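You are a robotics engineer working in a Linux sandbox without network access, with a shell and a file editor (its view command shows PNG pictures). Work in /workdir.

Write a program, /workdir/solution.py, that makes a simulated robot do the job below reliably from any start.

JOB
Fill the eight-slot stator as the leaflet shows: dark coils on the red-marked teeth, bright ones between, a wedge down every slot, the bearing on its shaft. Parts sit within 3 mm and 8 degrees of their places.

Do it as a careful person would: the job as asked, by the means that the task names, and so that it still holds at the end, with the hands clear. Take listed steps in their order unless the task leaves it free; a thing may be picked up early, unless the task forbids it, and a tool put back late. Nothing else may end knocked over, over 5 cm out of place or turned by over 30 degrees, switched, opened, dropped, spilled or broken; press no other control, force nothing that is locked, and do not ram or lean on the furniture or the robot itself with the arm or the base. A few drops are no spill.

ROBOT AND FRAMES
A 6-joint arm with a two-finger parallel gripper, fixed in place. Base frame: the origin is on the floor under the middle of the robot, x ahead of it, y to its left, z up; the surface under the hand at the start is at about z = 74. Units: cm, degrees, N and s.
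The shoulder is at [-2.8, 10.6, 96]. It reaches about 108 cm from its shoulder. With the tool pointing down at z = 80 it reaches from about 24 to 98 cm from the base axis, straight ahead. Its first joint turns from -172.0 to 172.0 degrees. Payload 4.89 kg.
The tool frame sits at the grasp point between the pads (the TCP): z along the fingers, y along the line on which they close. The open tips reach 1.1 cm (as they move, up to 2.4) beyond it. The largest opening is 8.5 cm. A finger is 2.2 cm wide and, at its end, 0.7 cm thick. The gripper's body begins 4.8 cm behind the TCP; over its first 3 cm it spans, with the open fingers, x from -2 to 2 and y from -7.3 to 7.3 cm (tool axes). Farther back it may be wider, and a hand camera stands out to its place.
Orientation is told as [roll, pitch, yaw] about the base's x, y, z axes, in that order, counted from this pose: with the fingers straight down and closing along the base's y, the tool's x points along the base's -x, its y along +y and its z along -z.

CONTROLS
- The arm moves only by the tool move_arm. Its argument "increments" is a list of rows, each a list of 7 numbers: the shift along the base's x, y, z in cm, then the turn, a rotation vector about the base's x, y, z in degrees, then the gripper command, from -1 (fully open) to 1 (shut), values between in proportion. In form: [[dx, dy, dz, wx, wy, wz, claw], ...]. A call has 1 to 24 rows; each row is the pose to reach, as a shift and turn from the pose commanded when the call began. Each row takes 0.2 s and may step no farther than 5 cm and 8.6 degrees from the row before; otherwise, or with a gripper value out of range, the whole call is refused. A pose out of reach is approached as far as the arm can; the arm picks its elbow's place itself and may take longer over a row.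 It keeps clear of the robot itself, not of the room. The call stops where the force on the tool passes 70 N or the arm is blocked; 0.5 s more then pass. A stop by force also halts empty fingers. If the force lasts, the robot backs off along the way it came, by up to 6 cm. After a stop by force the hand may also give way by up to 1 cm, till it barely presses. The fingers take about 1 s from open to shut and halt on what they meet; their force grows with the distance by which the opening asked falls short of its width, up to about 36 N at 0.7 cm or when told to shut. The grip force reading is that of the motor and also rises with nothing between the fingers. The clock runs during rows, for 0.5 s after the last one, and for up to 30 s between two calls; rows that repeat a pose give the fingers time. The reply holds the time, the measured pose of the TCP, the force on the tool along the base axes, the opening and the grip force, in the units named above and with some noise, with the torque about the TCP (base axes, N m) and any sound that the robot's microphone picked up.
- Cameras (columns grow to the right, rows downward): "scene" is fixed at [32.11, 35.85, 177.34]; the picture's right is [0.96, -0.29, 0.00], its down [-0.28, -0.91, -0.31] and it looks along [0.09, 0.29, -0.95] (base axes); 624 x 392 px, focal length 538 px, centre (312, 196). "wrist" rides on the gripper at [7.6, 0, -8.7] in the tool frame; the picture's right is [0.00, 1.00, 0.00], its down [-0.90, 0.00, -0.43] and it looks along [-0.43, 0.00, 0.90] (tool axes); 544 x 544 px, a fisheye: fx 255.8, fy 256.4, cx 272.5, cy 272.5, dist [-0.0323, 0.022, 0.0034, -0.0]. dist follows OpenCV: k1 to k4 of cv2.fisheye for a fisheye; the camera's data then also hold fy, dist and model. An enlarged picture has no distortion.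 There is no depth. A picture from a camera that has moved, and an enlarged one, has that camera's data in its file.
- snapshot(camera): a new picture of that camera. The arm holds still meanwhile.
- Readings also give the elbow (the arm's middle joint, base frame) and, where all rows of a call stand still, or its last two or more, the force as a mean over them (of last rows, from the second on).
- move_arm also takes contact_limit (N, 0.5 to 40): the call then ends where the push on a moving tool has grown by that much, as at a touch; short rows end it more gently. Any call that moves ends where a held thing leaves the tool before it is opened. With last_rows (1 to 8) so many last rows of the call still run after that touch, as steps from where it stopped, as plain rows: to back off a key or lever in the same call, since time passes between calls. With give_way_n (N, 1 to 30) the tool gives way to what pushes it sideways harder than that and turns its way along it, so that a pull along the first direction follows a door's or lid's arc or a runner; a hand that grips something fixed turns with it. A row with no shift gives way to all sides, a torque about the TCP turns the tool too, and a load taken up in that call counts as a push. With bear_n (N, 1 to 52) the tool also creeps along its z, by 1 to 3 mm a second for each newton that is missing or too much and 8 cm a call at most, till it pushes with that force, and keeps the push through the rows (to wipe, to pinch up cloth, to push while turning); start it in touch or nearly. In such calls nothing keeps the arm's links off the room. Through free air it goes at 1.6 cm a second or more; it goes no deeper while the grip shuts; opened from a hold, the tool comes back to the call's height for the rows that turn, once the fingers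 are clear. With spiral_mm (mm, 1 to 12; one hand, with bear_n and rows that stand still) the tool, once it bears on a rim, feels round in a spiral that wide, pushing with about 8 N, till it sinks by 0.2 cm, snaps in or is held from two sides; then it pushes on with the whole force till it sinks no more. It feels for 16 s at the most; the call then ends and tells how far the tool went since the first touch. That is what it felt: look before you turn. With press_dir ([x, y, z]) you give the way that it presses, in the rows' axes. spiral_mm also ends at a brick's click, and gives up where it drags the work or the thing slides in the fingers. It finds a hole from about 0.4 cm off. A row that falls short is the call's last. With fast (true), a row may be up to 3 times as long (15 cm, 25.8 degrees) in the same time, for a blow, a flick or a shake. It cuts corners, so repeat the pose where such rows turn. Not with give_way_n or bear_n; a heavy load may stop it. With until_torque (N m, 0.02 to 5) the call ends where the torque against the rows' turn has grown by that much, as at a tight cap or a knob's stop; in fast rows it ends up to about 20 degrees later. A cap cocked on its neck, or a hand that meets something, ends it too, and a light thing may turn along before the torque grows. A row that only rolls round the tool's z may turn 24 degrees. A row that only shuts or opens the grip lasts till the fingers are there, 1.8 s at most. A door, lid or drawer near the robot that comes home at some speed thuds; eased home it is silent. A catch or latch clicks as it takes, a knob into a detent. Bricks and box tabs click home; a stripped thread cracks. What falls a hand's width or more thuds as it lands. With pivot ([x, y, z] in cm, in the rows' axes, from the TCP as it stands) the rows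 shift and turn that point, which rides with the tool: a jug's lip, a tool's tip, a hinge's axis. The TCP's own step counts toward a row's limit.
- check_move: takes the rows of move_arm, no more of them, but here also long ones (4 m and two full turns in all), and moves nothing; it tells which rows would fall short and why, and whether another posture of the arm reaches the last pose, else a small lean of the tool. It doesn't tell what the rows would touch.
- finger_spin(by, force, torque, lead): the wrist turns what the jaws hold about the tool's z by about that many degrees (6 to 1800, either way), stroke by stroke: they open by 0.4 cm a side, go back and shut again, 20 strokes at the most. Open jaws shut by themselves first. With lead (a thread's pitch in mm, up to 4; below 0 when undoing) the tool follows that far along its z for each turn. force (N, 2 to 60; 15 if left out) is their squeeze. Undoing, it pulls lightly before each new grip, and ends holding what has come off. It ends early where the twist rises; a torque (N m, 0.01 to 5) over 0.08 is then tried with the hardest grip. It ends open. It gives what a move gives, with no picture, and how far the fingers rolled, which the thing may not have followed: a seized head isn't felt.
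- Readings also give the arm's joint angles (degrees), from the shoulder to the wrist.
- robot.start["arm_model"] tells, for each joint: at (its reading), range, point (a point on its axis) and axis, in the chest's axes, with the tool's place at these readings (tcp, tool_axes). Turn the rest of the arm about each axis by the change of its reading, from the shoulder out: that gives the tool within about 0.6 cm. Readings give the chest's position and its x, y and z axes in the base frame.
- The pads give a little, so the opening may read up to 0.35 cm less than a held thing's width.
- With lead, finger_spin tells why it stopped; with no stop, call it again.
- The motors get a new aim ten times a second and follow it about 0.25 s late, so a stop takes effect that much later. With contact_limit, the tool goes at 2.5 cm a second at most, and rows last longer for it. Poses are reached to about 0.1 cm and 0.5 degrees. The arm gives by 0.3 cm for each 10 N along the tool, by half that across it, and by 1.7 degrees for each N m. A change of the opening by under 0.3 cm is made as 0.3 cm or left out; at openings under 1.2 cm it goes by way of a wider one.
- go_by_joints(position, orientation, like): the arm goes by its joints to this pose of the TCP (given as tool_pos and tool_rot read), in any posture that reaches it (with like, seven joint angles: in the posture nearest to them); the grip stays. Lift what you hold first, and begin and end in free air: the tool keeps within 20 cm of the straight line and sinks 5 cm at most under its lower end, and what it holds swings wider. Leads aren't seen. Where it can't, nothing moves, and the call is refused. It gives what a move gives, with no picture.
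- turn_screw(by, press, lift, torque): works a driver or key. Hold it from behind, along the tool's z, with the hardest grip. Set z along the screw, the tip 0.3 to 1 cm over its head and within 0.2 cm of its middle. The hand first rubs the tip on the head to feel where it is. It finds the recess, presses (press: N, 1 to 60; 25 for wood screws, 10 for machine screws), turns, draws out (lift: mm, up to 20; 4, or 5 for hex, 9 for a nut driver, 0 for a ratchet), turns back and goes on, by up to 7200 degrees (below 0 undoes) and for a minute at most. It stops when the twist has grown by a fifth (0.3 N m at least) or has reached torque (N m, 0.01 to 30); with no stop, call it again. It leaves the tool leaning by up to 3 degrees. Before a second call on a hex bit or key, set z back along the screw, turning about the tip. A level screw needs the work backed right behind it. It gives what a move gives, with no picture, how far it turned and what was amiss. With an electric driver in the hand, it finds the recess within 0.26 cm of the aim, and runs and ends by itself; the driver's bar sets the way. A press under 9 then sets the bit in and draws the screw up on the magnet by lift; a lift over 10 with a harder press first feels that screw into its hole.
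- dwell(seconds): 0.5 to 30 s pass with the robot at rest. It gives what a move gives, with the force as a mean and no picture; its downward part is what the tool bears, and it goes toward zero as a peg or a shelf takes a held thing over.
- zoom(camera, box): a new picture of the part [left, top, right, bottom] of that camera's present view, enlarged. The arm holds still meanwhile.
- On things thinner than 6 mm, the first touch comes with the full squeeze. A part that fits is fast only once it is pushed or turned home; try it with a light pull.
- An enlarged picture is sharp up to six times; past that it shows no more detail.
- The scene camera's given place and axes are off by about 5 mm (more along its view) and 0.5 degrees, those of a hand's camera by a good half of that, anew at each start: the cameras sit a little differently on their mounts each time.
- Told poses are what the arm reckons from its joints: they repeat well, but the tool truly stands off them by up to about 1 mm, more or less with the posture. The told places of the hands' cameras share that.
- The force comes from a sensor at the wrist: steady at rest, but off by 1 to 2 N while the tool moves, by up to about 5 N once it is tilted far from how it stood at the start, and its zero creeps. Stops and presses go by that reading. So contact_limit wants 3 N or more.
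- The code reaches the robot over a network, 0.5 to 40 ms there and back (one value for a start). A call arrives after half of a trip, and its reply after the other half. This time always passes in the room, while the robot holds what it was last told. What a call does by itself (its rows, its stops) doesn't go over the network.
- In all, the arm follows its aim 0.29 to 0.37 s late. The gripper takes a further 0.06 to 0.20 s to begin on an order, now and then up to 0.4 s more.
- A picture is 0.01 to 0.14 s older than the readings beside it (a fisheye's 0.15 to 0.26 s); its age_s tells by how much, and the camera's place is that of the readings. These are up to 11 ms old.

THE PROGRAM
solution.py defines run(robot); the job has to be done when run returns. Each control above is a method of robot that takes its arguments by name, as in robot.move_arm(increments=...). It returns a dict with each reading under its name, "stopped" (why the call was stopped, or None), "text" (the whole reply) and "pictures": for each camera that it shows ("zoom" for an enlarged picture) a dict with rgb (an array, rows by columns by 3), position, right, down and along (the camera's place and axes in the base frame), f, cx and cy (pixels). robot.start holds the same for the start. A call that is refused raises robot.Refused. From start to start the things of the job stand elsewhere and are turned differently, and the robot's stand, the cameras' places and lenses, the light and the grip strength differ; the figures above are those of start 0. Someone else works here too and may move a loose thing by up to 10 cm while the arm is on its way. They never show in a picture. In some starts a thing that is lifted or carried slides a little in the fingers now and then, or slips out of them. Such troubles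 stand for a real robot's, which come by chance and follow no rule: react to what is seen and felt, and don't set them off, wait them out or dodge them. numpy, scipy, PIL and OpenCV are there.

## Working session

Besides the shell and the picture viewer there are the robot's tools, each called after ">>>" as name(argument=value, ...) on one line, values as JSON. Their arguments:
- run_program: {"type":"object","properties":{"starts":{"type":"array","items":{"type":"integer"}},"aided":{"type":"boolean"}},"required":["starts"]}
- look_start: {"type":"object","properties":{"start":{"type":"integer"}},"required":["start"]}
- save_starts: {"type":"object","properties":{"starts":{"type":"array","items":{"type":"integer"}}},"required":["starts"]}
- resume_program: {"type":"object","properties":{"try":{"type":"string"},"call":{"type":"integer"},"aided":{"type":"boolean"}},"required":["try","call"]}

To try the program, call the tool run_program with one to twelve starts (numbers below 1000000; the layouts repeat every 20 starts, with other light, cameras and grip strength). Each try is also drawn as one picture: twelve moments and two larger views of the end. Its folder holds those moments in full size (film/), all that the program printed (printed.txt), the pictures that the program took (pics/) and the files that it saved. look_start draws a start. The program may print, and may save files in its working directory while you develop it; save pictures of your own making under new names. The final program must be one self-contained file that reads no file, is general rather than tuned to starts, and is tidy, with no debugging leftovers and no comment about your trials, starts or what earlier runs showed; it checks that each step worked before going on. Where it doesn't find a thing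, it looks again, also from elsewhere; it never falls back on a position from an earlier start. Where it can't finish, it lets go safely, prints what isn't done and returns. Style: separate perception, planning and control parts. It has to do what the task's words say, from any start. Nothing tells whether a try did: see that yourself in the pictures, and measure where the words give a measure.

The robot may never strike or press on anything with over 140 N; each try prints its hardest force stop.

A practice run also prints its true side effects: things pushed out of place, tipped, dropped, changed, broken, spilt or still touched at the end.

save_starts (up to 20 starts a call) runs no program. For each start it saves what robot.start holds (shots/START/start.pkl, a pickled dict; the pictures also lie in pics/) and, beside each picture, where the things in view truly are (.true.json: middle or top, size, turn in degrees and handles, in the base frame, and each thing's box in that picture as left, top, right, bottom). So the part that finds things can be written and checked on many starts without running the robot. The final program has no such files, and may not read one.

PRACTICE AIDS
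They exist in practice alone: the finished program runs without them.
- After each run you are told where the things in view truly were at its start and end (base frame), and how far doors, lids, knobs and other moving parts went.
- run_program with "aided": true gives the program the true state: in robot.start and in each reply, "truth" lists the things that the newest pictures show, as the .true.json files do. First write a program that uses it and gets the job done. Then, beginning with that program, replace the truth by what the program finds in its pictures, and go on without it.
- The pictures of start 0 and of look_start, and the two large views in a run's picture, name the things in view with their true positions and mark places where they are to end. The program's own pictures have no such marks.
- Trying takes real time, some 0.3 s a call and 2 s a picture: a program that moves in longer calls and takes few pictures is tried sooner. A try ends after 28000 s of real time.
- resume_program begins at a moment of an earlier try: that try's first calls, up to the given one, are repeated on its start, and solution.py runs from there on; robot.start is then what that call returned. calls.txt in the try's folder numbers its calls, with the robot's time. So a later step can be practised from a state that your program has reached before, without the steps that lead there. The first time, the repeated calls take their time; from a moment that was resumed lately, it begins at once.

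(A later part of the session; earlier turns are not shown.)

```bash
cd /workdir; cat src/g_job.py
```

```text
# ======================================================================================
# The job
# ======================================================================================

class GiveUp(Exception):
    """The job cannot be finished."""


class Blocked(GiveUp):
    """The arm does not get to a pose."""


class Job:
    """Fills the seats in the leaflet's order and checks each one."""

    CALIBRATION = [(0, 0, 0), (0, 0, 100), (22, 0, 0), (0, -25, 0), (-22, 0, 0), (0, 0, -100)]
    HOME_TOLERANCE = 0.2

    def __init__(self, robot):
        self.hand = Hand(robot)
        self.eyes = Eyes(robot, self.hand)
        self.arm = Arm(robot.start)
        self.room = self.planner = None
        self.seats = {}
        self.refuted = []

    def do(self):
        self.find_stator()
        self.survey()
        for kinds in COILS, (WEDGE, BEARING):
            for kind in kinds:
                self.fill(kind)
            self.review(kinds)

    def open_seats(self, kind):
        filled = [seat.name for seat in self.room.seated] if self.room else []
        return [seat for seat in self.seats.values()
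                if seat.kind is kind and seat.name not in filled]

    def known(self, kind):
        return [part for part in self.room.parts if part.kind is kind]

    def travel(self, goal, load=()):
        """Goes to a pose; if something is in the way, backs off and tries once higher up."""
        hand = self.hand
        for rise in (0, 8):
            start, gap = hand.aim, max(hand.gap, hand.opening)
            arrived = hand.move(*self.planner.route(start, goal, gap, load, rise), rest=2)
            distance, angle = separation(hand.pose, goal)
            if arrived and distance < 0.4 and angle < 1.5:
                return
            note('astray', distance=distance, angle=angle, goal=goal)
            hand.aim = hand.pose
            hand.move(shifted(between(hand.pose, start, 3.0, 10.0)[0], 2 * UP), step=1.0)
        self.room.barred.append(goal)
        raise Blocked('the arm cannot get to where it has to be')

    def look_from(self, eyes, point, radius, yaw=None, load=()):
        """Close views of a point with the hand camera at each of the places `eyes`."""
        yaw = heading(self.room.bench[:, 0]) if yaw is None else yaw
        views = []
        for eye in eyes:
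            self.travel(self.planner.vantage(eye, yaw, self.hand.opening), load)
            views.append(self.eyes.close(point, radius))
        return views

    # ---------------------------------------------------------------- the stator

    def set_scene(self, stator):
        outward = self.arm.bearing_of(stator)
        bench = frame(*(place(stator) - STATOR_HEIGHT * UP),
                      yaw=outward + (heading(stator[:, 0]) - outward + 45) % 90 - 45)
        self.room = Room(stator, bench)
        self.planner = Planner(self.arm, self.room, place(self.eyes.mount))

    def set_stator(self, stator):
        def roominess(seat):
            """Seats to the near left and right have most room, so they are kept for last."""
            return -abs(abs(wrap(heading(seat.outward) - heading(self.room.bench[:, 0]))) - 115)

        self.room.set_stator(stator)
        seats = {seat.name: seat for seat in seats_of(stator)}
        order = self.seats or sorted(seats, key=lambda name: roominess(seats[name]))
        self.seats = {name: seats[name] for name in order}
        self.room.seated = [seats[seat.name] for seat in self.room.seated]

    def stator_sightings(self):
        """Rough poses of the stator, from the first pictures and then from other places."""
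        yield spot_stator(self.eyes.first)
        for swing in (45, 70, 25):
            goal = frame(*self.arm.base[:2], TABLE_Z + 42, yaw=swing) @ frame(45)
            self.hand.move(frame(*place(self.hand.aim)[:2], goal[2, 3],
                                 yaw=heading(self.hand.aim[:, 0])), goal, rest=2)
            yield spot_stator([self.eyes.wide(), self.eyes.scene()])

    def find_stator(self):
        """Measures the stator and, on it, the hand camera's true place."""
        for rough in filter(None, self.stator_sightings()):
            near, views, fits = rough.pose, [], []
            for attitude in self.CALIBRATION:
                self.set_scene(near)
                self.travel(self.planner.calibration_pose(attitude))
                view = self.eyes.close(place(near), 7.5 if fits else 9.5)
                found = fit_stator(view, place(near))
                if found:
                    views.append(view)
                    fits.append(found)
                    near = fits[0].pose
                elif not fits:
                    break
            if len(fits) >= 5:
                stator, offset, error = calibrate(views, fits)
                if error < 1.0:
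                    self.eyes.offset = offset
                    self.eyes.align()
                    self.set_scene(shifted(stator, -self.eyes.bias))
                    self.set_stator(self.room.stator)
                    note('stator', pose=self.room.stator, offset=offset, bias=self.eyes.bias, mount=self.eyes.mount, error=error, s=[f.support for f in fits])
                    return
        raise GiveUp('the stator was not found')

    def stator_stays(self):
        """Whether the stator is about where it was; follows it if enough of it shows."""
        stator = self.room.stator
        view = self.eyes.close(place(stator), 7.5)
        found = follow_stator(view, stator)
        note('stays', seen=found.support, old=support(view, STATOR, stator, tolerance=0.1), off=inverse(stator) @ found.pose)
        if found.support > 0.35:
            self.set_stator(found.pose)
            return True
        return support(view, STATOR, stator, tolerance=0.1) > 0.1

    def track_stator(self, load=()):
        """Measures the stator again from above, in case it has been pushed."""
        stator = self.room.stator
        for radius, within in ((7.5, 1.5), (19, 12), (7.5, 1.5)):
            view, = self.look_from([place(stator) + 21 * UP], place(stator), radius, load=load)
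            found = refit_stator(view, stator, within)
            stator = stator if found is None else found
            if found is not None and within < 2:
                self.set_stator(stator)
                return view
        raise GiveUp('the stator is no longer seen')

    # ---------------------------------------------------------------- finding parts

    def overhead(self, centre, radius):
        """Two views from high over a place, the one from the robot's side first."""
        views = []
        for ahead in (-4, 10):
            pose = frame(*centre[:2], self.room.table + 30, yaw=heading(self.room.bench[:, 0]))
            pose = pose @ frame(ahead)
            while self.room.clearance(pose, MAX_GAP) < 2.5 and pose[2, 3] < self.room.table + 42:
                pose = shifted(pose, UP)
            self.travel(self.planner.drawn_in(pose))
            views.append(self.eyes.close(centre, radius))
        return views

    def survey(self):
        """Finds the leaflet, the trays and the parts that stand ready."""
        room = self.room
        self.hand.opening = MAX_GAP
        self.travel(self.planner.drawn_in(room.bench @ frame(6, 0, 36)))
        leaflet = find_leaflet(self.eyes.wide(), place(room.bench))
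        if leaflet:
            room.add_leaflet(*leaflet)
        parts = []
        for side in (-26, 0, 26):
            centre = apply(room.bench, (2, side, TRAY_FLOOR))
            views = self.overhead(centre, 17)
            for kind in filter(self.open_seats, KINDS):
                parts += find_parts(views, kind, kind.rests[:1], centre, 24, 10, 0.6)
        room.parts = [part for part in room.parts if abs(part.pose[2, 2]) < 0.95]
        parts = distinct(p for p in parts if self.is_new(p) and apart(p, self.refuted, 1.0))
        note('survey', leaflet=leaflet, parts=[(p.kind.name, p.pose, p.support) for p in parts])
        for kind in KINDS:
            room.parts += [part for part in parts if part.kind is kind][:self.lacking(kind)]
        room.trays = []
        room.add_tray(self.known(DARK_COIL) + self.known(BRIGHT_COIL))
        room.add_tray(self.known(WEDGE))

    def lacking(self, kind):
        return max(0, len(self.open_seats(kind)) - len(self.known(kind)))

    def is_new(self, part, views=()):
        room = self.room
        return (room.may_hold(part) and apart(part, room.parts, 1.5)
                and apart(part, room.seated, 1.2)
                and not any(room.hides(part, place(view.pose)) for view in views))

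    def lookouts(self, near):
        """Places to search, each with its size and two views of it; `near` comes first."""
        room = self.room
        if near is not None:
            centre = np.r_[near[:2], room.table + TRAY_FLOOR]
            yield centre, 13, self.overhead(centre, 13)
        for ahead, side in ((2, 0), (2, -26), (2, 26), (-18, -15), (-18, 15)):
            centre = apply(room.bench, (ahead, side, TRAY_FLOOR))
            yield centre, 17, self.overhead(centre, 17)
        for turn in (180, 90, -90, 0):
            outward = frame(*room.middle, yaw=heading(room.bench[:, 0]) + turn)
            centre = apply(outward, (5, 0, TRAY_FLOOR))
            eyes = [apply(outward, (16, side, 24)) for side in (-5, 5)]
            yield centre, 7, self.look_from(eyes, centre, 9)

    def hints(self, kind, near):
        """What looks like a part: the clear cases at each lookout, the doubtful ones last."""
        given, doubtful = [], []
        for centre, radius, views in self.lookouts(near):
            found = find_parts(views, kind, kind.rests, centre, 1.3 * radius, 10, 0.35)
            if level_distance(centre, self.room.middle) < radius:
                top = place(self.room.stator) + 0.6 * UP
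                found += find_parts(views, kind, kind.rests, top, 8, 10, 0.35)
            found = distinct(h for h in found if self.is_new(h, views) and apart(h, given, 1.0))
            note('search', hints=[(h.pose, h.support) for h in found])
            doubtful += found
            for hint in found:
                if hint.support > 0.65:
                    given.append(hint)
                    yield hint
        yield from distinct(h for h in doubtful if apart(h, given, 1.0))[:14]

    def search(self, kind, near=None):
        """Looks, however they lie, for the parts of a kind that are still lacking."""
        if not self.lacking(kind):
            return
        self.hand.opening = MAX_GAP
        for hint in self.hints(kind, near):
            if self.is_new(hint):
                self.room.parts += filter(None, [self.examine(hint)])
            if not self.lacking(kind):
                return

    def examine(self, hint, yaw=None):
        """The part's exact pose from two close views, or None if it is not there."""
        point = place(hint.pose)
        yaw = heading(self.room.bench[:, 0]) if yaw is None else yaw
        over = frame(*point, yaw=yaw)
        radius = level_distance(point, self.room.middle)
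        if radius < 11 and not self.room.is_on_stator(hint):
            over = frame(*point, yaw=heading(self.room.middle - point))
            over = over @ frame(-1.5 * np.clip(7.0 - radius, 0, 3))
        aside = min((apply(over, (-6, side, 19)) for side in (-7, 7)),
                    key=lambda eye: level_distance(eye, self.arm.base))
        views = self.look_from([aside, apply(over, (-7.6, 0, 16.5))], point, 4.5, yaw)
        part = measure_part(views[::-1], hint)
        note('examine', kind=hint.kind.name, was=hint.pose, found=[(part.pose, part.support)] if part else [])
        return part if part and part.support > part.kind.sure and self.is_new(part, views) else None

    # ---------------------------------------------------------------- one kind of part

    def fill(self, kind):
        def urgency(part):
            """Parts astray come first, unless they had to be put off; then the nearest."""
            return (failures(part), not self.room.is_on_stator(part), part.pose[2, 2] ** 2 > 0.9,
                    level_distance(place(part.pose), self.arm.base))

        def failures(part):
            return sum(not apart(part, [other], 1.0) for other in put_off)

        put_off = []
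        for _ in range(5 * len(self.open_seats(kind)) + 20):
            if not self.open_seats(kind):
                return
            if not self.known(kind):
                self.search(kind)
            if not self.known(kind):
                raise GiveUp(f'no further {kind.name} was found')
            part = min(self.known(kind), key=urgency)
            if failures(part) > 6:
                break
            self.room.forget(part)
            stuck = self.advance(part, self.open_seats(kind))
            if stuck:
                if failures(stuck):
                    self.make_room(stuck, failures(stuck))
                put_off.append(stuck)
        if self.open_seats(kind):
            raise GiveUp(f'a {kind.name} would not go to its place')

    def make_room(self, part, failures):
        """Stands aside a neighbour that keeps the fingers from a part, or drags the part clear."""
        neighbour = failures % 2 and self.planner.hindrance(part)
        note('room', neighbour=neighbour and neighbour.pose)
        if neighbour:
            self.room.forget(neighbour)
            self.advance(neighbour, self.planner.table_seats(neighbour.kind))
            return
        self.room.forget(part)
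        self.room.touched = []
        drag = self.planner.drag(part)
        note('drag', drag=drag)
        if drag is None:
            self.room.parts.append(part)
            return
        self.drag(*drag)
        self.search(part.kind, place(part.pose) + drag[1])

    def advance(self, hint, seats):
        """Brings a part a step nearer to one of the seats; gives it back if it stays put."""
        kind = hint.kind
        plan = self.planner.to_seats(grips_on(hint), seats)
        self.hand.opening = plan.grip.gap if plan else 5.0
        part = self.examine(hint, heading(plan.grip.pose[:, 1]) - 90 if plan else None)
        if part is None:
            note('gone')
            self.refuted.append(hint)
            self.survey()
            self.search(kind, place(hint.pose))
            return None
        plan = self.planner.next_move(part, seats)
        note('plan', part=part.pose, plan=plan and (plan.grip.pose, plan.grip.axis, plan.hold, plan.seat.name, hand_at_seat(plan)))
        try:
            if plan is None or not self.pick(part, plan):
                self.room.parts.append(part)
                return part
            self.room.touched = []
            self.deliver(plan, part)
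        except Slipped:
            note('lost')
            self.recover(kind, plan.seat.name)
        return None

    def deliver(self, plan, part):
        """Brings the held part to its seat or, failing that, puts it down."""
        try:
            if plan.seat.name is None:
                self.put_down(plan)
                return
            if self.install(plan):
                return
        except Blocked:
            if self.hand.held_width is None:
                raise
        back = plan._replace(seat=table_seat(part.kind, part.pose), alike=np.eye(4))
        self.put_down(self.planner.to_table(plan) or back)
        if part.kind is WEDGE:
            self.review(COILS)

    def recover(self, kind, seat_name):
        """Finds a part again that has slipped out of the fingers."""
        where, seat = place(self.hand.pose), self.seats.get(seat_name)
        self.hand.shift(4 * UP, step=1.5)
        if seat and level_distance(where, place(seat.pose)) < 4.5:
            out = self.inspect(seat)
            if out is not None and self.finish(seat, out):
                return
        self.search(kind, where)

    # ---------------------------------------------------------------- handling

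    def pick(self, part, plan):
        hand, grasp, width = self.hand, plan.grip.pose, plan.grip.width
        ready, above = approach_to(grasp, plan.grip.hop)
        hand.opening = gap = plan.grip.gap
        try:
            self.travel(ready)
        except Blocked:
            return False
        left = hand.feel(above, 0.5)
        if left > 0.1:
            left += plan.grip.hop
        elif lies_flat(part):
            # The tips have to slide on what the wedge lies on, and they grow longer as they shut.
            left = hand.feel(shifted(grasp, -0.6 * UP), 0.08) - 0.6
            hand.shift(((tip_length(width) - tip_length(gap)) * grasp[2, 2] - 0.1) * UP)
        else:
            left = hand.feel(grasp, 0.25)
        if left > 0.35:
            self.room.add_touch(hand.pose, gap)
        elif not hand.grip(width):
            hand.open(gap)
        note('grip', ok=hand.held_width is not None, left=left)
        if hand.aim[2, 3] < above[2, 3]:
            hand.move(above, step=hand.SLOW)
        hand.move(ready, step=2.0)
        return hand.held_width is not None

    def drag(self, pose, shift):
        """Sets the shut tips lightly on a part and draws it along."""
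        hand = self.hand
        ready, above = approach_to(pose, SHORT_HOP)
        hand.opening = 0.0
        self.travel(ready)
        if hand.feel(above, 0.5) < 0.1:
            hand.feel(shifted(pose, -0.8 * UP), 0.1)
            hand.shift(-0.12 * UP)
            hand.shift(shift, step=0.5, contact_limit=12.0)
        hand.move(*approach_to(hand.aim, SHORT_HOP)[::-1], step=1.0)

    def carry(self, plan):
        """Brings the part up to its seat; gives the plan for how it is held, and if it slid."""
        kind = plan.seat.kind
        self.travel(shifted(hand_at_seat(plan), plan.seat.wait), load_of(plan))
        view = self.eyes.close(place(self.hand.pose @ plan.hold), 3.7)
        hold, slid = measure_hold(view, kind, plan.hold)
        note('held', kind=kind.name, hold=plan.hold, found=hold, slid=slid)
        # One view of a thin wedge tells that it has slid, but not how it sits now.
        if kind is WEDGE and (slid or plan.grip.axis != 1):
            return plan, slid
        return plan._replace(hold=hold), False

    def put_down(self, plan):
        hand, width, seat = self.hand, plan.grip.width, plan.seat
        pose = hand_at_seat(self.carry(plan)[0])
        hand.move(shifted(pose, 2.0 * UP), step=1.0)
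        left = hand.feel(shifted(pose, -0.6 * UP), 0.1)
        note('down', left=left)
        hand.open(width + SPARE)
        if seat.kind is WEDGE and plan.grip.axis == 1:
            # Shutting once more squares the wedge up, so that it stays standing.
            hand.grip(width)
            hand.open(width + SPARE)
        hand.move(*approach_to(hand.aim, LONG_HOP)[::-1], step=1.0)
        self.room.parts.append(Part(seat.kind, seat.pose, 1.0))

    def install(self, plan):
        """Leads the held part into its seat, feeling for the opening; False if it stays held."""
        hand = self.hand
        for attempt, offset in enumerate(entry_offsets(plan.seat)):
            plan, unsure = self.carry(plan)
            if attempt == 2 or not self.stator_stays():
                self.track_stator(load_of(plan))
                plan = plan._replace(seat=self.seats[plan.seat.name])
                if not self.planner.can_bring(plan):
                    return False
                plan, unsure = self.carry(plan)
                self.stator_stays()
            if unsure:
                return False
            plan = plan._replace(seat=self.seats[plan.seat.name])
            seat, (depth, enough) = plan.seat, entry_depth(plan)
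            home = shifted(hand_at_seat(plan), apply(frame(yaw=heading(seat.outward)), offset))
            hand.move(shifted(home, (seat.mouth + 0.8) * seat.way), step=1.2)
            hand.move(shifted(home, (seat.mouth + 0.2) * seat.way))
            hand.press(shifted(home, depth * seat.way), 6.0)
            out = (place(hand.pose) - place(home)) @ seat.way
            note('enter', out=out, ok=bool(out < enough))
            if out < enough:
                self.release(plan, out)
                return True
            hand.move(shifted(hand.aim, (seat.mouth + 0.8 - out) * seat.way), step=hand.SLOW)
        return False

    def release(self, plan, out):
        """Lets go of a part that has entered its seat, and sees it home."""
        hand, seat = self.hand, plan.seat
        hand.open(plan.grip.width + (SPARE if seat.way[2] else 0.6))
        hand.shift(3.2 * UP, step=1.0)
        if not self.finish(seat, out):
            self.search(seat.kind, place(seat.pose))

    def finish(self, seat, out):
        """Pushes a part home until both touch and sight say that it is; False if it is gone."""
        for force in (5.0, 10.0, 18.0, 28.0):
            felt = out
            if seat.kind is not BEARING or out > self.HOME_TOLERANCE:
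                felt = self.push_home(seat, out, force)
            out = felt
            if felt is None or seat.way[2]:
                seen = self.inspect(seat)
                if seen is None:
                    return False
                out = seen if felt is None or seen > felt + 0.3 else felt
            if out <= self.HOME_TOLERANCE:
                self.room.seated.append(seat)
                return True
            if seat.kind is WEDGE and force > 5 and out > 1.0:
                # It is cocked or beside its grooves, so it has to be taken out again.
                self.room.parts.append(Part(WEDGE, shifted(seat.pose, out * UP), 1.0))
                return True
        raise GiveUp(f'the {seat.kind.name} on {seat.name} does not go home')

    def push_home(self, seat, out, force):
        """Pushes with the shut tips, or grips the bearing; tells how far out it felt a stop."""
        hand, width = self.hand, 2 * BEARING_HALF[1]
        home = self.planner.pushing_pose(seat, hand.aim)
        start = shifted(home, max(out, 0.0) * seat.way)
        if seat.kind is BEARING:
            hand.opening = width + SPARE
            self.hover(shifted(home, (seat.mouth + 1.5) * UP))
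            hand.feel(start, 0.3)
            met = hand.grip(width) and hand.press(shifted(home, -1.2 * UP), force)
        else:
            hand.opening = 0.0
            start = shifted(start, 0.35 * seat.way)
            self.hover(shifted(start, 1.4 * UP))
            met = hand.feel(start, 0.35) < 0.2 and (
                out > 0.3 and hand.press(shifted(home, 0.3 * seat.way), force)
                or hand.press(shifted(home, -0.5 * seat.way), force, 0.12))
        felt = (place(hand.pose) - place(home)) @ seat.way
        note('felt', out=felt, met=bool(met))
        if seat.kind is BEARING:
            hand.open(width + SPARE)
        back = shifted(hand.aim, 0.6 * met * seat.way)
        hand.move(back, shifted(back, 4 * UP), step=1.0)
        return felt if met else None

    def hover(self, pose):
        """Goes to a pose just over the work: straight if it is near, else by way of higher up."""
        distance, angle = separation(self.hand.aim, pose)
        if distance > 6 or angle > 20:
            self.hand.shift(3 * UP)
            self.travel(shifted(pose, 3 * UP))
        self.hand.move(pose, step=1.5, rest=2)

    # ---------------------------------------------------------------- checking

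    def inspect(self, seat):
        """How far the part on a seat stands out, or None if two pairs of views show none there."""
        self.hand.opening = 6.0
        yaw = heading(self.hand.aim[:, 1]) - 90
        outward = seat.outward if seat.outward.any() else -frame(yaw=yaw)[:3, 0]
        over = frame(*place(seat.pose), yaw=heading(outward))
        for side in (2, -4):
            eyes = apply(over, [(0, -side, 19), (7, side, 19)])
            views = self.look_from(eyes, place(seat.pose) + 0.7 * seat.way, 4.5, yaw)
            out = measure_seating(views, seat)
            if out is not None:
                return out
        return None

    def review(self, kinds):
        """Checks from above that the parts still sit home, and mends what does not."""
        self.hand.opening = MAX_GAP
        views = [self.track_stator()]
        top = place(self.room.stator)
        if kinds[0] is WEDGE:
            views += self.look_from([top + self.room.bench[:3, :3] @ (-5, 5, 21)], top, 7.5)
        for seat in list(self.seats.values()):
            if any(seat.kind is kind for kind in kinds):
                out = measure_seating(views, seat)
                if out is None or out > self.HOME_TOLERANCE:
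                    out = self.inspect(seat)
                if out is None or out > self.HOME_TOLERANCE:
                    self.room.seated = [s for s in self.room.seated if s.name != seat.name]
                    if out is not None:
                        self.finish(seat, out)
        for kind in kinds:
            self.fill(kind)

    def withdraw(self):
        """Lets go of what is held, at a touch, and takes the hand away from the work."""
        hand = self.hand
        try:
            if hand.held_width:
                hand.feel(shifted(hand.aim, (self.room.table - hand.aim[2, 3]) * UP), 0.3)
                hand.open(hand.held_width + SPARE)
        except Slipped:
            pass
        hand.shift(5 * UP, step=1.5)
        if self.room:
            hand.opening = MAX_GAP
            self.travel(self.planner.drawn_in(self.room.bench @ frame(-12, 0, 34)))


def run(robot):
    job = Job(robot)
    try:
        job.do()
    except (GiveUp, Slipped, robot.Refused) as reason:
        print(f'Stopped: {str(reason) or "a part slipped"}')
    try:
        job.withdraw()
    except (GiveUp, robot.Refused) as reason:
        print(f'The hand could not withdraw: {reason}')
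    missing = [f'{kind.name} on {seat.name}' for kind in KINDS for seat in job.open_seats(kind)]
    if missing or not job.seats:
        print('Not done:', ', '.join(missing) or 'the whole job')
    else:
        print('The stator is filled.')
```

```bash
cd /workdir; cat src/e_planning.py
```

```text
# ======================================================================================
# Planning: reach and free room
# ======================================================================================

class Arm:
    """The arm's kinematics, from the model that the robot gives."""

    MARGIN = 12.0       # degrees kept from each joint's limits

    def __init__(self, start):
        model = start['arm_model']
        chest = frame(*start['chest position'])
        chest[:3, :3] = np.transpose(start['chest axes'])
        limits = np.array(model['range'])
        used = limits[:, 1] > limits[:, 0]
        self.points = apply(chest, model['point'])[used]
        self.axes = unit(np.array(model['axis']) @ chest[:3, :3].T)[used]
        self.home = np.array(model['at'])[used]
        self.low, self.high = (limits[used] + (self.MARGIN, -self.MARGIN)).T
        self.tool = frame(*start['tool_pos'], *start['tool_rot'])
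        self.base = self.points[0]

    def forward(self, joints):
        """The hand's pose, and the joints' places and axes."""
        turns = Rotation.from_rotvec(self.axes * (joints - self.home)[:, None], degrees=True)
        chain, axes, points = np.eye(4), [], []
        for turn, axis, point in zip(turns.as_matrix(), self.axes, self.points):
            axes.append(chain[:3, :3] @ axis)
            points.append(apply(chain, point))
            link = np.eye(4)
            link[:3, :3], link[:3, 3] = turn, point - turn @ point
            chain = chain @ link
        return chain @ self.tool, np.array(points), np.array(axes)

    def bearing_of(self, pose):
        return heading(place(pose) - self.base)

    def guess(self, pose):
        """Rough joint angles for a hand that points down."""
        joints = self.home.copy()
        swing = wrap(self.bearing_of(pose) - self.bearing_of(self.tool))
        joints[0] += swing
        joints[-1] = wrap(joints[-1] + swing - heading(pose[:, 1]) + heading(self.tool[:, 1]))
        return joints

    def solve(self, pose):
        """The joint angles for a pose in the arm's present posture, or None."""
        joints = self.guess(pose)
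        for _ in range(18):
            now, points, axes = self.forward(joints)
            error = np.r_[place(pose) - place(now), untwist(pose @ inverse(now))[3:]]
            if np.abs(error).max() < 0.05:
                return np.r_[joints[:-1], wrap(joints[-1])]
            slope = np.c_[np.radians(np.cross(axes, place(now) - points)), axes].T
            change = np.linalg.solve(slope.T @ slope + 1e-4 * np.eye(6), slope.T @ error)
            joints += change / max(1.0, np.abs(change).max() / 20)
        return None

    def links(self, pose):
        """Points along the forearm and the wrist for a pose, or None if it is out of reach."""
        joints = self.solve(pose)
        if joints is None or (joints < self.low).any() or (joints > self.high).any():
            return None
        _, _, elbow, first, second, _ = self.forward(joints)[1]
        return np.vstack([np.linspace(elbow, first, 5), second])

    def turn_between(self, start, goal):
        """The turn about the vertical that leads to `goal` within the wrist's range."""
        first, last = (self.guess(pose) if joints is None else joints
                       for pose, joints in ((p, self.solve(p)) for p in (start, goal)))
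        change = last - first
        return change[0] - change[-1]


def tip_length(gap):
    """How far the finger tips reach beyond the TCP; they swing on links 5.6 cm long."""
    return np.sqrt(5.6 ** 2 - (gap / 2 - 0.66) ** 2) - 3.2


def tip_corners(gap):
    return np.array(mirrored([(PAD_HALF_WIDTH, gap / 2, -tip_length(gap))]))


@functools.lru_cache(maxsize=None)
def hand_outline(gap):
    """Points on the fingers, the gripper, the wrist and the hand camera."""
    inner, tip, links = gap / 2, -tip_length(gap), 6.2 + gap / 8
    profile = np.array([(tip, PAD_HALF_WIDTH, inner, inner + 0.7),
                        (tip + 1.0, PAD_HALF_WIDTH, inner, inner + 0.7),
                        (tip + 1.1, PAD_HALF_WIDTH, inner, inner + 1.35),
                        (1.0, 1.4, inner, inner + 1.8), (3.0, 1.8, inner, inner + 2.6),
                        (4.8, 2.0, 0.0, links), (7.7, 2.0, 0.0, links), (7.8, 3.8, 0.0, links),
                        (12.0, 4.0, 0.0, 4.0), (18.0, 5.0, 0.0, 5.0), (28.0, 6.5, 0.0, 6.5)])
    points = []
    for z in np.r_[tip + np.arange(0, 3.4, 0.55), np.arange(2.2, 9, 1.4), np.arange(10, 29, 3)]:
        wide, near, far = (np.interp(z, profile[:, 0], profile[:, k]) for k in (1, 2, 3))
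        across = np.linspace(near, far, 6 if 4 < z < 8 else 3)
        points += [(x, y, z) for x in (0.25 * wide, wide) for y in across]
    camera = itertools.product(np.linspace(-10, -3, 7), np.linspace(-2.5, 2.5, 5), (8, 10, 12))
    return np.vstack([mirrored(points), list(camera)])


# A box whose upright edges are rounded by `radius`, which adds to its width.
Box = namedtuple('Box', 'pose half radius')


def distance_to(box, points):
    beyond = np.maximum(np.abs(apply(inverse(box.pose), points)) - box.half, 0)
    level = np.maximum(np.linalg.norm(beyond[:, :2], axis=1) - box.radius, 0)
    return np.hypot(level, beyond[:, 2]).min()


class Room:
    """What the hand has to keep clear of."""

    SUNK = 0.45     # the tops of things on which parts lie count as this much lower

    def __init__(self, stator, bench):
        self.bench, self.table = bench, bench[2, 3]
        self.walls = [Box(bench @ frame(BACK_WALL + 50), (50, 200, 200), 0.0),
                      Box(bench @ frame(0, -RIGHT_WALL - 50), (200, 50, 200), 0.0),
                      Box(bench @ frame(-72, -RIGHT_WALL, 23), (50, WINDOW_SILL, 2), 0.0),
                      Box(bench @ frame(0, KIT_HALF_WIDTH + 50), (50, 50, 6), 0.0)]
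        self.leaflet, self.trays, self.parts, self.seated = [], [], [], []
        self.touched, self.barred = [], []
        self.set_stator(stator)

    def set_stator(self, stator):
        foot = stator @ frame(z=-STATOR_HEIGHT)
        self.stator, self.middle = stator, place(foot)
        core = (TOOTH_HEIGHT - self.SUNK) / 2
        self.work = [Box(stator @ frame(z=core - TOOTH_HEIGHT), (0, 0, core), TOOTH_TIP + 0.1),
                     Box(stator, (0, 0, SHAFT_TOP), 0.8), Box(foot, (3.3, 3.3, 7.0), 0.0),
                     Box(foot, JIG_FOOT - self.SUNK * UP, 0.0)]

    def add_leaflet(self, foot, half_width):
        depth = 12.0
        pose = foot @ frame(pitch=LEAFLET_LEAN) @ frame(depth, 0, LEAFLET_HEIGHT / 2)
        self.leaflet = [Box(pose, (depth, half_width, LEAFLET_HEIGHT / 2), 0.0)]

    def add_tray(self, parts):
        """The tray that holds these parts upright."""
        points = np.float32([place(part.pose)[:2] for part in parts
                             if abs(foot_of(part)[2] - self.table - TRAY_FLOOR) < 0.5])
        if len(points) >= 4:
            centre, size, yaw = cv2.minAreaRect(points)
            half = (*(np.array(size) / 2 + 3.0), TRAY_TOP - self.SUNK)
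            self.trays.append(Box(frame(*centre, self.table, yaw=yaw), half, 0.0))

    def add_touch(self, hand, gap):
        """Remembers that something stands under the finger tips."""
        self.touched += [Box(hand @ frame(0, side * (gap / 2 + 0.35), -tip_length(gap) - 1.0),
                             (0.6, 0.1, 1.0), 0.0) for side in (-1, 1)]

    def forget(self, part):
        self.parts = [other for other in self.parts if other is not part]

    def may_hold(self, part):
        """Whether a part can really be where it seems to be."""
        return (foot_of(part)[2] > self.table - 0.8
                and all(distance_to(box, [place(part.pose)]) > 0.3 for box in self.leaflet))

    def hides(self, part, eye):
        """Whether the stator stands between a camera and a part."""
        sight = place(part.pose) + np.outer(np.arange(0, 20, 0.5), unit(eye - place(part.pose)))
        return distance_to(self.work[0]._replace(radius=LINER_END), sight) == 0

    def admits_links(self, points):
        return all(distance_to(box, points) > LINK_RADIUS
                   for box in self.walls + self.leaflet + self.work)

    def is_barred(self, hand):
        """Whether the arm was stopped on its way to a pose much like this one."""
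        return any((np.array(separation(hand, pose)) < (6, 20)).all() for pose in self.barred)

    def hop_for(self, part):
        in_pocket = abs(foot_of(part)[2] - self.table - TRAY_FLOOR) < 0.6
        return LONG_HOP if in_pocket or self.is_on_stator(part) else SHORT_HOP

    def is_on_stator(self, part):
        return foot_of(part)[2] > self.table + 6

    def distance(self, points, at_work=False):
        """How far the points are from all that stands on the table."""
        boxes = self.walls + self.leaflet + self.trays + self.touched + self.work[3 * at_work:]
        boxes += [Box(part.pose, np.maximum(part.kind.half - 0.15, 0), 0.0)
                  for part in self.parts + ([] if at_work else self.seated)]
        return min(distance_to(box, points) for box in boxes)

    def clearance(self, hand, gap, load=(), at_work=False):
        outline = hand_outline(round(gap, 1))
        points = apply(hand, np.vstack([outline, np.reshape(load, (-1, 3))]))
        spare = np.where(outline[:, 2] < 0, self.SUNK, -0.5)
        heights = points[:len(outline), 2] - self.table + spare
        return min(heights.min(), self.distance(points, at_work))


# ======================================================================================
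# Planning: seats, grasps and routes
# ======================================================================================

# A part goes to its seat against the direction `way`; `mouth` cm out it may first touch, and
# `wait` leads from the seat to where it is held up for a last look. `outward` is radial.
Seat = namedtuple('Seat', 'name kind pose way mouth wait outward')
# A grip closes from `gap` to `width` along one axis of the part, which then sits at `hold`;
# the last `hop` cm of the way to it lead straight down.
Grip = namedtuple('Grip', 'pose axis gap width hold hop')
Plan = namedtuple('Plan', 'grip hold seat alike')

SPARE = 1.0         # how much wider than a part the fingers open
DRAG = 5.5          # how far a part that cannot be gripped is drawn along
LONG_HOP, SHORT_HOP = 1.5, 0.6      # out of a tray's pocket, and under an overhang
LEANS = [0] + [side * lean for lean in (8, 16, 24, 30, 38, 46, 54, 62, 69) for side in (-1, 1)]


def seats_of(stator):
    seats = []
    for index in range(8):
        tooth = stator @ frame(yaw=45 * index)
        home = tooth @ frame(HUB_RADIUS + COIL_HALF[0], 0, -TOOTH_HEIGHT / 2)
        way = tooth[:3, 0]
        seats.append(Seat(f'tooth {index + 1}', BRIGHT_COIL if index % 2 else DARK_COIL, home,
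                          way, TOOTH_TIP - HUB_RADIUS, 3.8 * way + 3.0 * UP, way))
        slot = tooth @ frame(yaw=22.5)
        home = slot @ frame(GROOVE_RADIUS, 0, WEDGE_HEAD - WEDGE_HALF[2], yaw=90)
        seats.append(Seat(f'slot {index + 1}', WEDGE, home, UP, 3.0, 4.8 * UP, slot[:3, 0]))
    home = stator @ frame(z=SHAFT_SHOULDER + BEARING_HALF[2])
    return seats + [Seat('the shaft', BEARING, home, UP, SHAFT_TOP - SHAFT_SHOULDER, 5.8 * UP, 0 * UP)]


def table_seat(kind, pose):
    return Seat(None, kind, pose, UP, 0.0, 3.0 * UP, 0 * UP)


def hand_around(point, closing, lean, depth, width):
    """The hand's pose with `point` amid its pads, `depth` cm over their lowest corner."""
    pose = frame(*point)
    ahead = unit(np.cross(closing, UP))
    pose[:3, :3] = np.column_stack([ahead, closing, np.cross(ahead, closing)])
    slope, side = max(np.tan(np.radians(abs(lean))), 1e-6), 1 if lean >= 0 else -1
    chord = depth * slope, max(-depth / slope,
                               depth * slope - 2 * PAD_HALF_WIDTH / np.cos(np.radians(lean)))
    return (pose @ frame(-side * np.mean(chord), 0, -depth, pitch=lean)
            @ frame(-side * PAD_HALF_WIDTH, 0, tip_length(width)))


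def grips_on(part, aside=0.0, skew=0.0, spare=SPARE, hop=LONG_HOP):
    """The ways to grip a part: closing along one of its level axes and leaning about that.

    In a tight spot the pads may be `aside` of the middle, by that share of the way to the
    part's end, and `skew` degrees off square, so that shutting turns the part.
    """
    kind, pose = part.kind, part.pose
    height = half_height(kind, pose)
    if kind is BEARING:
        ways = [(1, (pose @ frame(yaw=yaw))[:3, 1]) for yaw in range(0, 360, 15)]
    else:
        ways = [(axis, side * pose[:3, axis]) for axis in range(3) for side in (-1, 1)]
    flattest = min(abs(closing[2]) for _, closing in ways)
    for axis, closing in ways:
        if abs(closing[2]) > flattest + 0.2:
            continue
        if kind is WEDGE and axis == 1:
            upward = unit(UP - closing[2] * closing)
            point, depth = place(pose) + (height - 0.75) / upward[2] * upward, 0.75
        elif kind is WEDGE:
            point, depth = apply(pose, (0, 0, 0 if axis == 2 else 1.15)), 0.45
        else:
            point, depth = place(pose) + 0.8 * (height > 2) * UP, 1.2
        above_foot = point[2] - foot_of(part)[2] - abs(closing[2]) * kind.half[axis]
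        depth = max(0.1, min(depth, above_foot - min(0.2, 0.2 * height)))
        width, ahead = 2 * kind.half[axis], unit(np.cross(closing, UP))
        point = point + aside * (np.abs(ahead @ pose[:3, :3]) * kind.half).max() * ahead
        turn = frame(*point, yaw=skew) @ frame(*-point)
        slant = np.radians(abs(skew))
        gap = width / np.cos(slant) + 2 * PAD_HALF_WIDTH * np.tan(slant) + spare
        for lean in LEANS:
            hand = hand_around(point, closing, lean, depth, width)
            yield Grip(turn @ hand, axis, gap, width, inverse(hand) @ pose, hop)


def all_grips_on(part, hop):
    """The plain grips, then ever more awkward ones."""
    for skew in (0, 14, -14, 28, -28)[:1 if part.kind is BEARING else None]:
        for aside in (0, 0.35, -0.35, 0.7, -0.7)[:3 if part.kind is BEARING else None]:
            yield from grips_on(part, aside, skew, 0.7 * SPARE, hop)


def approach_to(grasp, hop):
    """The poses from which the hand goes down to a grasp, and through which it leaves."""
    above = shifted(grasp, hop * UP)
    return above @ frame(z=5.5 - hop), above


def hand_at_seat(plan):
    return plan.seat.pose @ plan.alike @ inverse(plan.hold)


def corners_of(kind, pose):
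    return apply(pose, kind.half * list(itertools.product((-1, 1), repeat=3)))


def load_of(plan):
    """The corners of the held part in the hand's frame."""
    return corners_of(plan.seat.kind, plan.hold)


def entry_depth(plan):
    """How far short of home the fingers can lead a part, and how far is enough to let go."""
    seat = plan.seat
    if seat.kind is BEARING:
        return -0.5, 3.0
    tips = apply(hand_at_seat(plan), tip_corners(plan.grip.width)) - place(seat.pose)
    if seat.kind is WEDGE:
        return max(1.5 - tips[:, 2].min(), 0.6), 1.72
    return np.clip(0.35 - (tips @ seat.way).min(), 1.3, 1.6), 1.8


def seat_admits(plan):
    """Whether the fingers, gripping so, find room at the seat."""
    seat, grip, hand = plan.seat, plan.grip, hand_at_seat(plan)
    lean, outward = tilt(hand), hand[:3, 2] @ seat.outward
    if seat.name is None:
        return lean < 70 and abs(hand[2, 1]) < 0.2
    return (grip.axis == 1 and lean < (17 if seat.way[2] else 31) and outward > -0.3
            and entry_depth(plan)[0] < 1.62)


def entry_offsets(seat):
    """Where to try a part in turn, as outward, across and up, if it misses its opening."""
    if seat.kind is BEARING:
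        return [0 * UP] * 2 + [0.15 * frame(yaw=yaw)[:3, 0] for yaw in range(0, 360, 60)]
    if seat.kind is WEDGE:
        return [(size, 0, 0) for size in (0, 0.08, -0.08, 0.16, -0.16)] + [(0, 0.3, 0), (0, -0.3, 0)]
    return [(0, 0, size) for size in (0, 0.12, -0.12, 0.25, -0.25)] + [(0, 0.12, 0), (0, -0.12, 0)]


class Planner:
    def __init__(self, arm, room, camera):
        self.arm, self.room, self.camera = arm, room, camera

    def reaches(self, pose):
        links = self.arm.links(pose)
        return links is not None and self.room.admits_links(links)

    def free(self, pose, gap, margin, **options):
        return (self.room.clearance(pose, gap, **options) > margin
                and not self.room.is_barred(pose) and self.reaches(pose))

    def drawn_in(self, pose):
        """The pose, drawn towards the base or off the wall as far as it takes to reach it."""
        ways = unit((self.arm.base - place(pose)) * (1, 1, 0)), self.room.bench[:3, 1]
        nearer = (shifted(pose, way * pull) for pull in range(0, 24, 2) for way in ways)
        return next((near for near in nearer if self.reaches(near)), pose)

    def calibration_pose(self, attitude):
        """A hand pose that shows the stator from above, with the given roll, pitch and turn."""
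        roll, pitch, turn = attitude
        stator = self.room.stator
        pose = frame(*place(stator), roll, pitch, self.arm.bearing_of(stator) + turn)
        return self.drawn_in(pose @ frame(*((-1.7, 0, 19.5) - self.camera)))

    def vantage(self, eye, yaw, gap):
        """A free pose that puts the hand camera at `eye` or over it, near the given yaw."""
        poses = [frame(*(eye + rise * UP), yaw=yaw + turn) @ frame(*-self.camera)
                 for turn in (0, 60, -60, 120, -120, 180) for rise in (0, 3, 6, 9)]
        fallback = shifted(poses[0], 18 * UP)
        return next((p for p in poses if self.free(p, gap, 2.0)), self.drawn_in(fallback))

    def crossing(self, start, goal, height, turn, skirt):
        """Poses across at a height; with `skirt` they go round the stator rather than over it."""
        unturned = frame(yaw=-turn) @ goal
        first, last = (place(pose) - self.room.middle for pose in (start, goal))
        radii = np.linalg.norm(first[:2]), np.linalg.norm(last[:2])
        sweep = wrap(heading(last) - heading(first))
        poses = []
        for share in np.linspace(0, 1, 9):
            pose = frame(yaw=share * turn) @ blend(start, unturned, share)
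            offset = (1 - share) * first + share * last
            if skirt and min(radii) > 3 and 0 < share < 1:
                radius = max(11.5, np.linalg.norm(offset[:2]))
                offset = radius * frame(yaw=heading(first) + share * sweep)[:3, 0]
            pose[:3, 3] = *(self.room.middle + offset)[:2], height
            poses.append(self.drawn_in(pose))
        return poses

    def route(self, start, goal, gap, load=(), rise=0.0):
        """The lowest free way to a pose for the hand and what it holds, or one `rise` higher."""
        def clear(poses, margin):
            return all(self.room.clearance(pose, gap, load) > margin
                       for a, b in zip(poses, poses[1:]) for pose in between(a, b, 2.0, 15.0))

        turn = self.arm.turn_between(start, goal)
        short = separation(start, goal)[0] < 15 and abs(turn) < 45 and not rise
        if short and clear([start, goal], 1.5):
            return [goal]
        lowest = max(start[2, 3], goal[2, 3], self.room.table + 12) + rise
        for height in np.arange(lowest, max(lowest + 1, self.room.table + 30), 3):
            poses = self.crossing(start, goal, height, turn, len(load) > 0)
            if clear(poses, 0.6 if len(load) else 1.5):
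                break
        return poses + [goal]

    def options(self, grip, hold, seats):
        """The ways to bring a part, held so, to one of the seats, each with its cost."""
        wrist = self.arm.guess(grip.pose)[-1]
        facing = abs(wrap(heading(grip.pose[:, 0]) - self.arm.bearing_of(grip.pose)))
        for rank, seat in enumerate(seats):
            for plan in filter(seat_admits, (Plan(grip, hold, seat, a) for a in seat.kind.alike)):
                hand = hand_at_seat(plan)
                leans = np.array([tilt(grip.pose), tilt(hand)])
                yield (leans @ (10 + 0.2 * leans) + facing + 60 * rank
                       + 0.5 * abs(self.arm.guess(hand)[-1] - wrist) + 400 * (grip.axis != 1)
                       + 500 * (hand[:3, 2] @ seat.outward < -0.05)), plan

    def to_seats(self, grips, seats, suits=bool):
        """The plainest way to take a part by one of the grips to a seat that suits, or None."""
        def once(test, thing):
            if id(thing) not in verdicts:
                verdicts[id(thing)] = test(thing)
            return verdicts[id(thing)]

        verdicts = {}
        options = [option for grip in grips for option in self.options(grip, grip.hold, seats)]
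        for _, plan in sorted(options, key=lambda option: option[0]):
            if once(self.can_take, plan.grip) and self.can_bring(plan) and once(suits, plan.seat):
                return plan
        return None

    def to_table(self, plan):
        """A way to put the held part down on the table, upright if that can be done."""
        kind = plan.seat.kind
        for stance in kind.rests:
            options = self.options(plan.grip, plan.hold, self.table_seats(kind, stance))
            for _, found in sorted(options, key=lambda option: option[0]):
                if self.can_bring(found):
                    return found
        return None

    def can_take(self, grip):
        ready, above = approach_to(grip.pose, grip.hop)
        poses = grip.pose, above, blend(above, ready, 0.5), ready
        return (all(self.free(pose, grip.gap, 0.3) for pose in poses)
                and all(self.room.clearance(shifted(ready, rise * UP), grip.gap) > 0.3
                        for rise in (2, 4, 6, 9)))

    def can_bring(self, plan):
        hand = hand_at_seat(plan)
        on_stator = plan.seat.name is not None
        return all(self.free(pose, plan.grip.width + SPARE, 1.0 if on_stator else 0.3,
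                             at_work=on_stator) for pose in (hand, shifted(hand, plan.seat.wait)))

    def pushing_pose(self, seat, near):
        """The upright hand's pose, turned like `near`, when it has pushed a part home."""
        if seat.kind is BEARING:
            to_tips, width = -0.4 * UP, 2 * BEARING_HALF[1]
        elif seat.kind is WEDGE:
            to_tips, width = WEDGE_HALF[2] * UP, 0.0
        else:
            to_tips = (COIL_HALF[0] + PAD_HALF_WIDTH) * seat.way + (TOOTH_HEIGHT / 2 + 0.3) * UP
            width = 0.0
        tcp = place(seat.pose) + to_tips + tip_length(width) * UP
        poses = [frame(*tcp, yaw=heading(seat.pose[:, 0]) + yaw) for yaw in (0, 180)]
        return min(poses, key=lambda pose: (not self.reaches(pose), separation(near, pose)[1]))

    def table_seats(self, kind, stance=None):
        """Places on the free table on the robot's side of the stator; upright if no stance."""
        def room_at(spot):
            return min([11.0] + [level_distance(place(p.pose), spot) for p in self.room.parts])

        stance = stance or kind.rests[0]
        attitude = attitude_of(stance)
        toward = heading(self.arm.base - self.room.middle)
        spot = max((apply(frame(*self.room.middle, yaw=toward + turn), (radius, 0, 0))
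                    for radius in (17, 25) for turn in (0, 15, -15, 30, -30)), key=room_at)
        middle = spot + half_height(kind, attitude) * UP
        return [table_seat(kind, frame(*middle, yaw=toward + yaw) @ attitude)
                for yaw in range(0, stance.period, 30)]

    def by_table(self, kind, grips, seats, stances):
        """A plan that lays a part on the table in the first stance from which it can go on."""
        def leads_on(spot, handier):
            again = list(grips_on(Part(kind, spot.pose, 1.0)))
            return self.to_seats(again, seats) or self.by_table(kind, again, seats, handier)

        for rank, stance in enumerate(stances):
            plan = self.to_seats(grips, self.table_seats(kind, stance),
                                 functools.partial(leads_on, handier=stances[:rank]))
            if plan:
                return plan
        return None

    def next_move(self, part, seats):
        """A plan that brings a part to a seat or, failing that, to the free table; or None."""
        kind, grips = part.kind, list(grips_on(part))
        # A wedge only slides into its grooves if it stood square when it was gripped.
        square = kind is not WEDGE or abs(part.pose[2, 0]) < 0.1 and not self.room.is_on_stator(part)
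        plan = (square and self.to_seats(grips, seats)
                or self.by_table(kind, grips, seats, kind.rests))
        if plan is None:
            plan = self.by_table(kind, self.free_grips(part, 12), seats, kind.rests)
        return plan

    def free_grips(self, part, most):
        grips = all_grips_on(part, self.room.hop_for(part))
        return list(itertools.islice(filter(self.can_take, grips), most))

    def drag(self, part):
        """A pose for the shut tips on top of a part and a shift into the open, or None."""
        def openness(way):
            end = (place(part.pose) + DRAG * way) * (1, 1, 0)
            return min(8.0, self.room.distance(end + np.outer(self.room.table + np.arange(12), UP)))

        corners = corners_of(part.kind, part.pose)
        top = corners[corners[:, 2] > corners[:, 2].max() - 0.7]
        middle = place(part.pose) + 0.3 * UP
        snug = min(self.room.distance([middle]), 1.5) - 0.1
        ways = [frame(yaw=yaw)[:3, 0] for yaw in range(0, 360, 20)]
        for way in sorted(ways, key=openness, reverse=True)[:9]:
            if self.room.distance(middle + np.outer(np.arange(0, DRAG, 0.5), way)) < snug:
                continue
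            for lean, share, turn in itertools.product(LEANS, (0, 0.7), range(0, 360, 45)):
                point = top.mean(0) + share * ((top - top.mean(0)) @ way).max() * way
                pose = hand_around(point, apply(frame(yaw=turn), way), lean, 0.05, 0.0)
                if (pose[:3, 2] @ way > -0.1
                        and self.can_take(Grip(pose, 1, 0.0, 0.0, None, SHORT_HOP))
                        and all(self.free(shifted(pose, far * way), 0.0, 0.3)
                                for far in np.linspace(0, DRAG, 5))):
                    return pose, DRAG * way
        return None

    def hindrance(self, part):
        """The part that takes away most of the grips on this one, or None."""
        others = self.room.parts
        near = sorted((p for p in others if apart(p, [part]) and not apart(p, [part], 12.0)),
                      key=lambda other: level_distance(place(other.pose), place(part.pose)))
        self.room.parts = []
        grips = self.free_grips(part, 40)
        worst, fewest = None, len(grips)
        for other in near:
            self.room.parts = [other]
            left = sum(self.can_take(grip) for grip in grips)
            if left < fewest:
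                worst, fewest = other, left
        self.room.parts = others
        return worst
```

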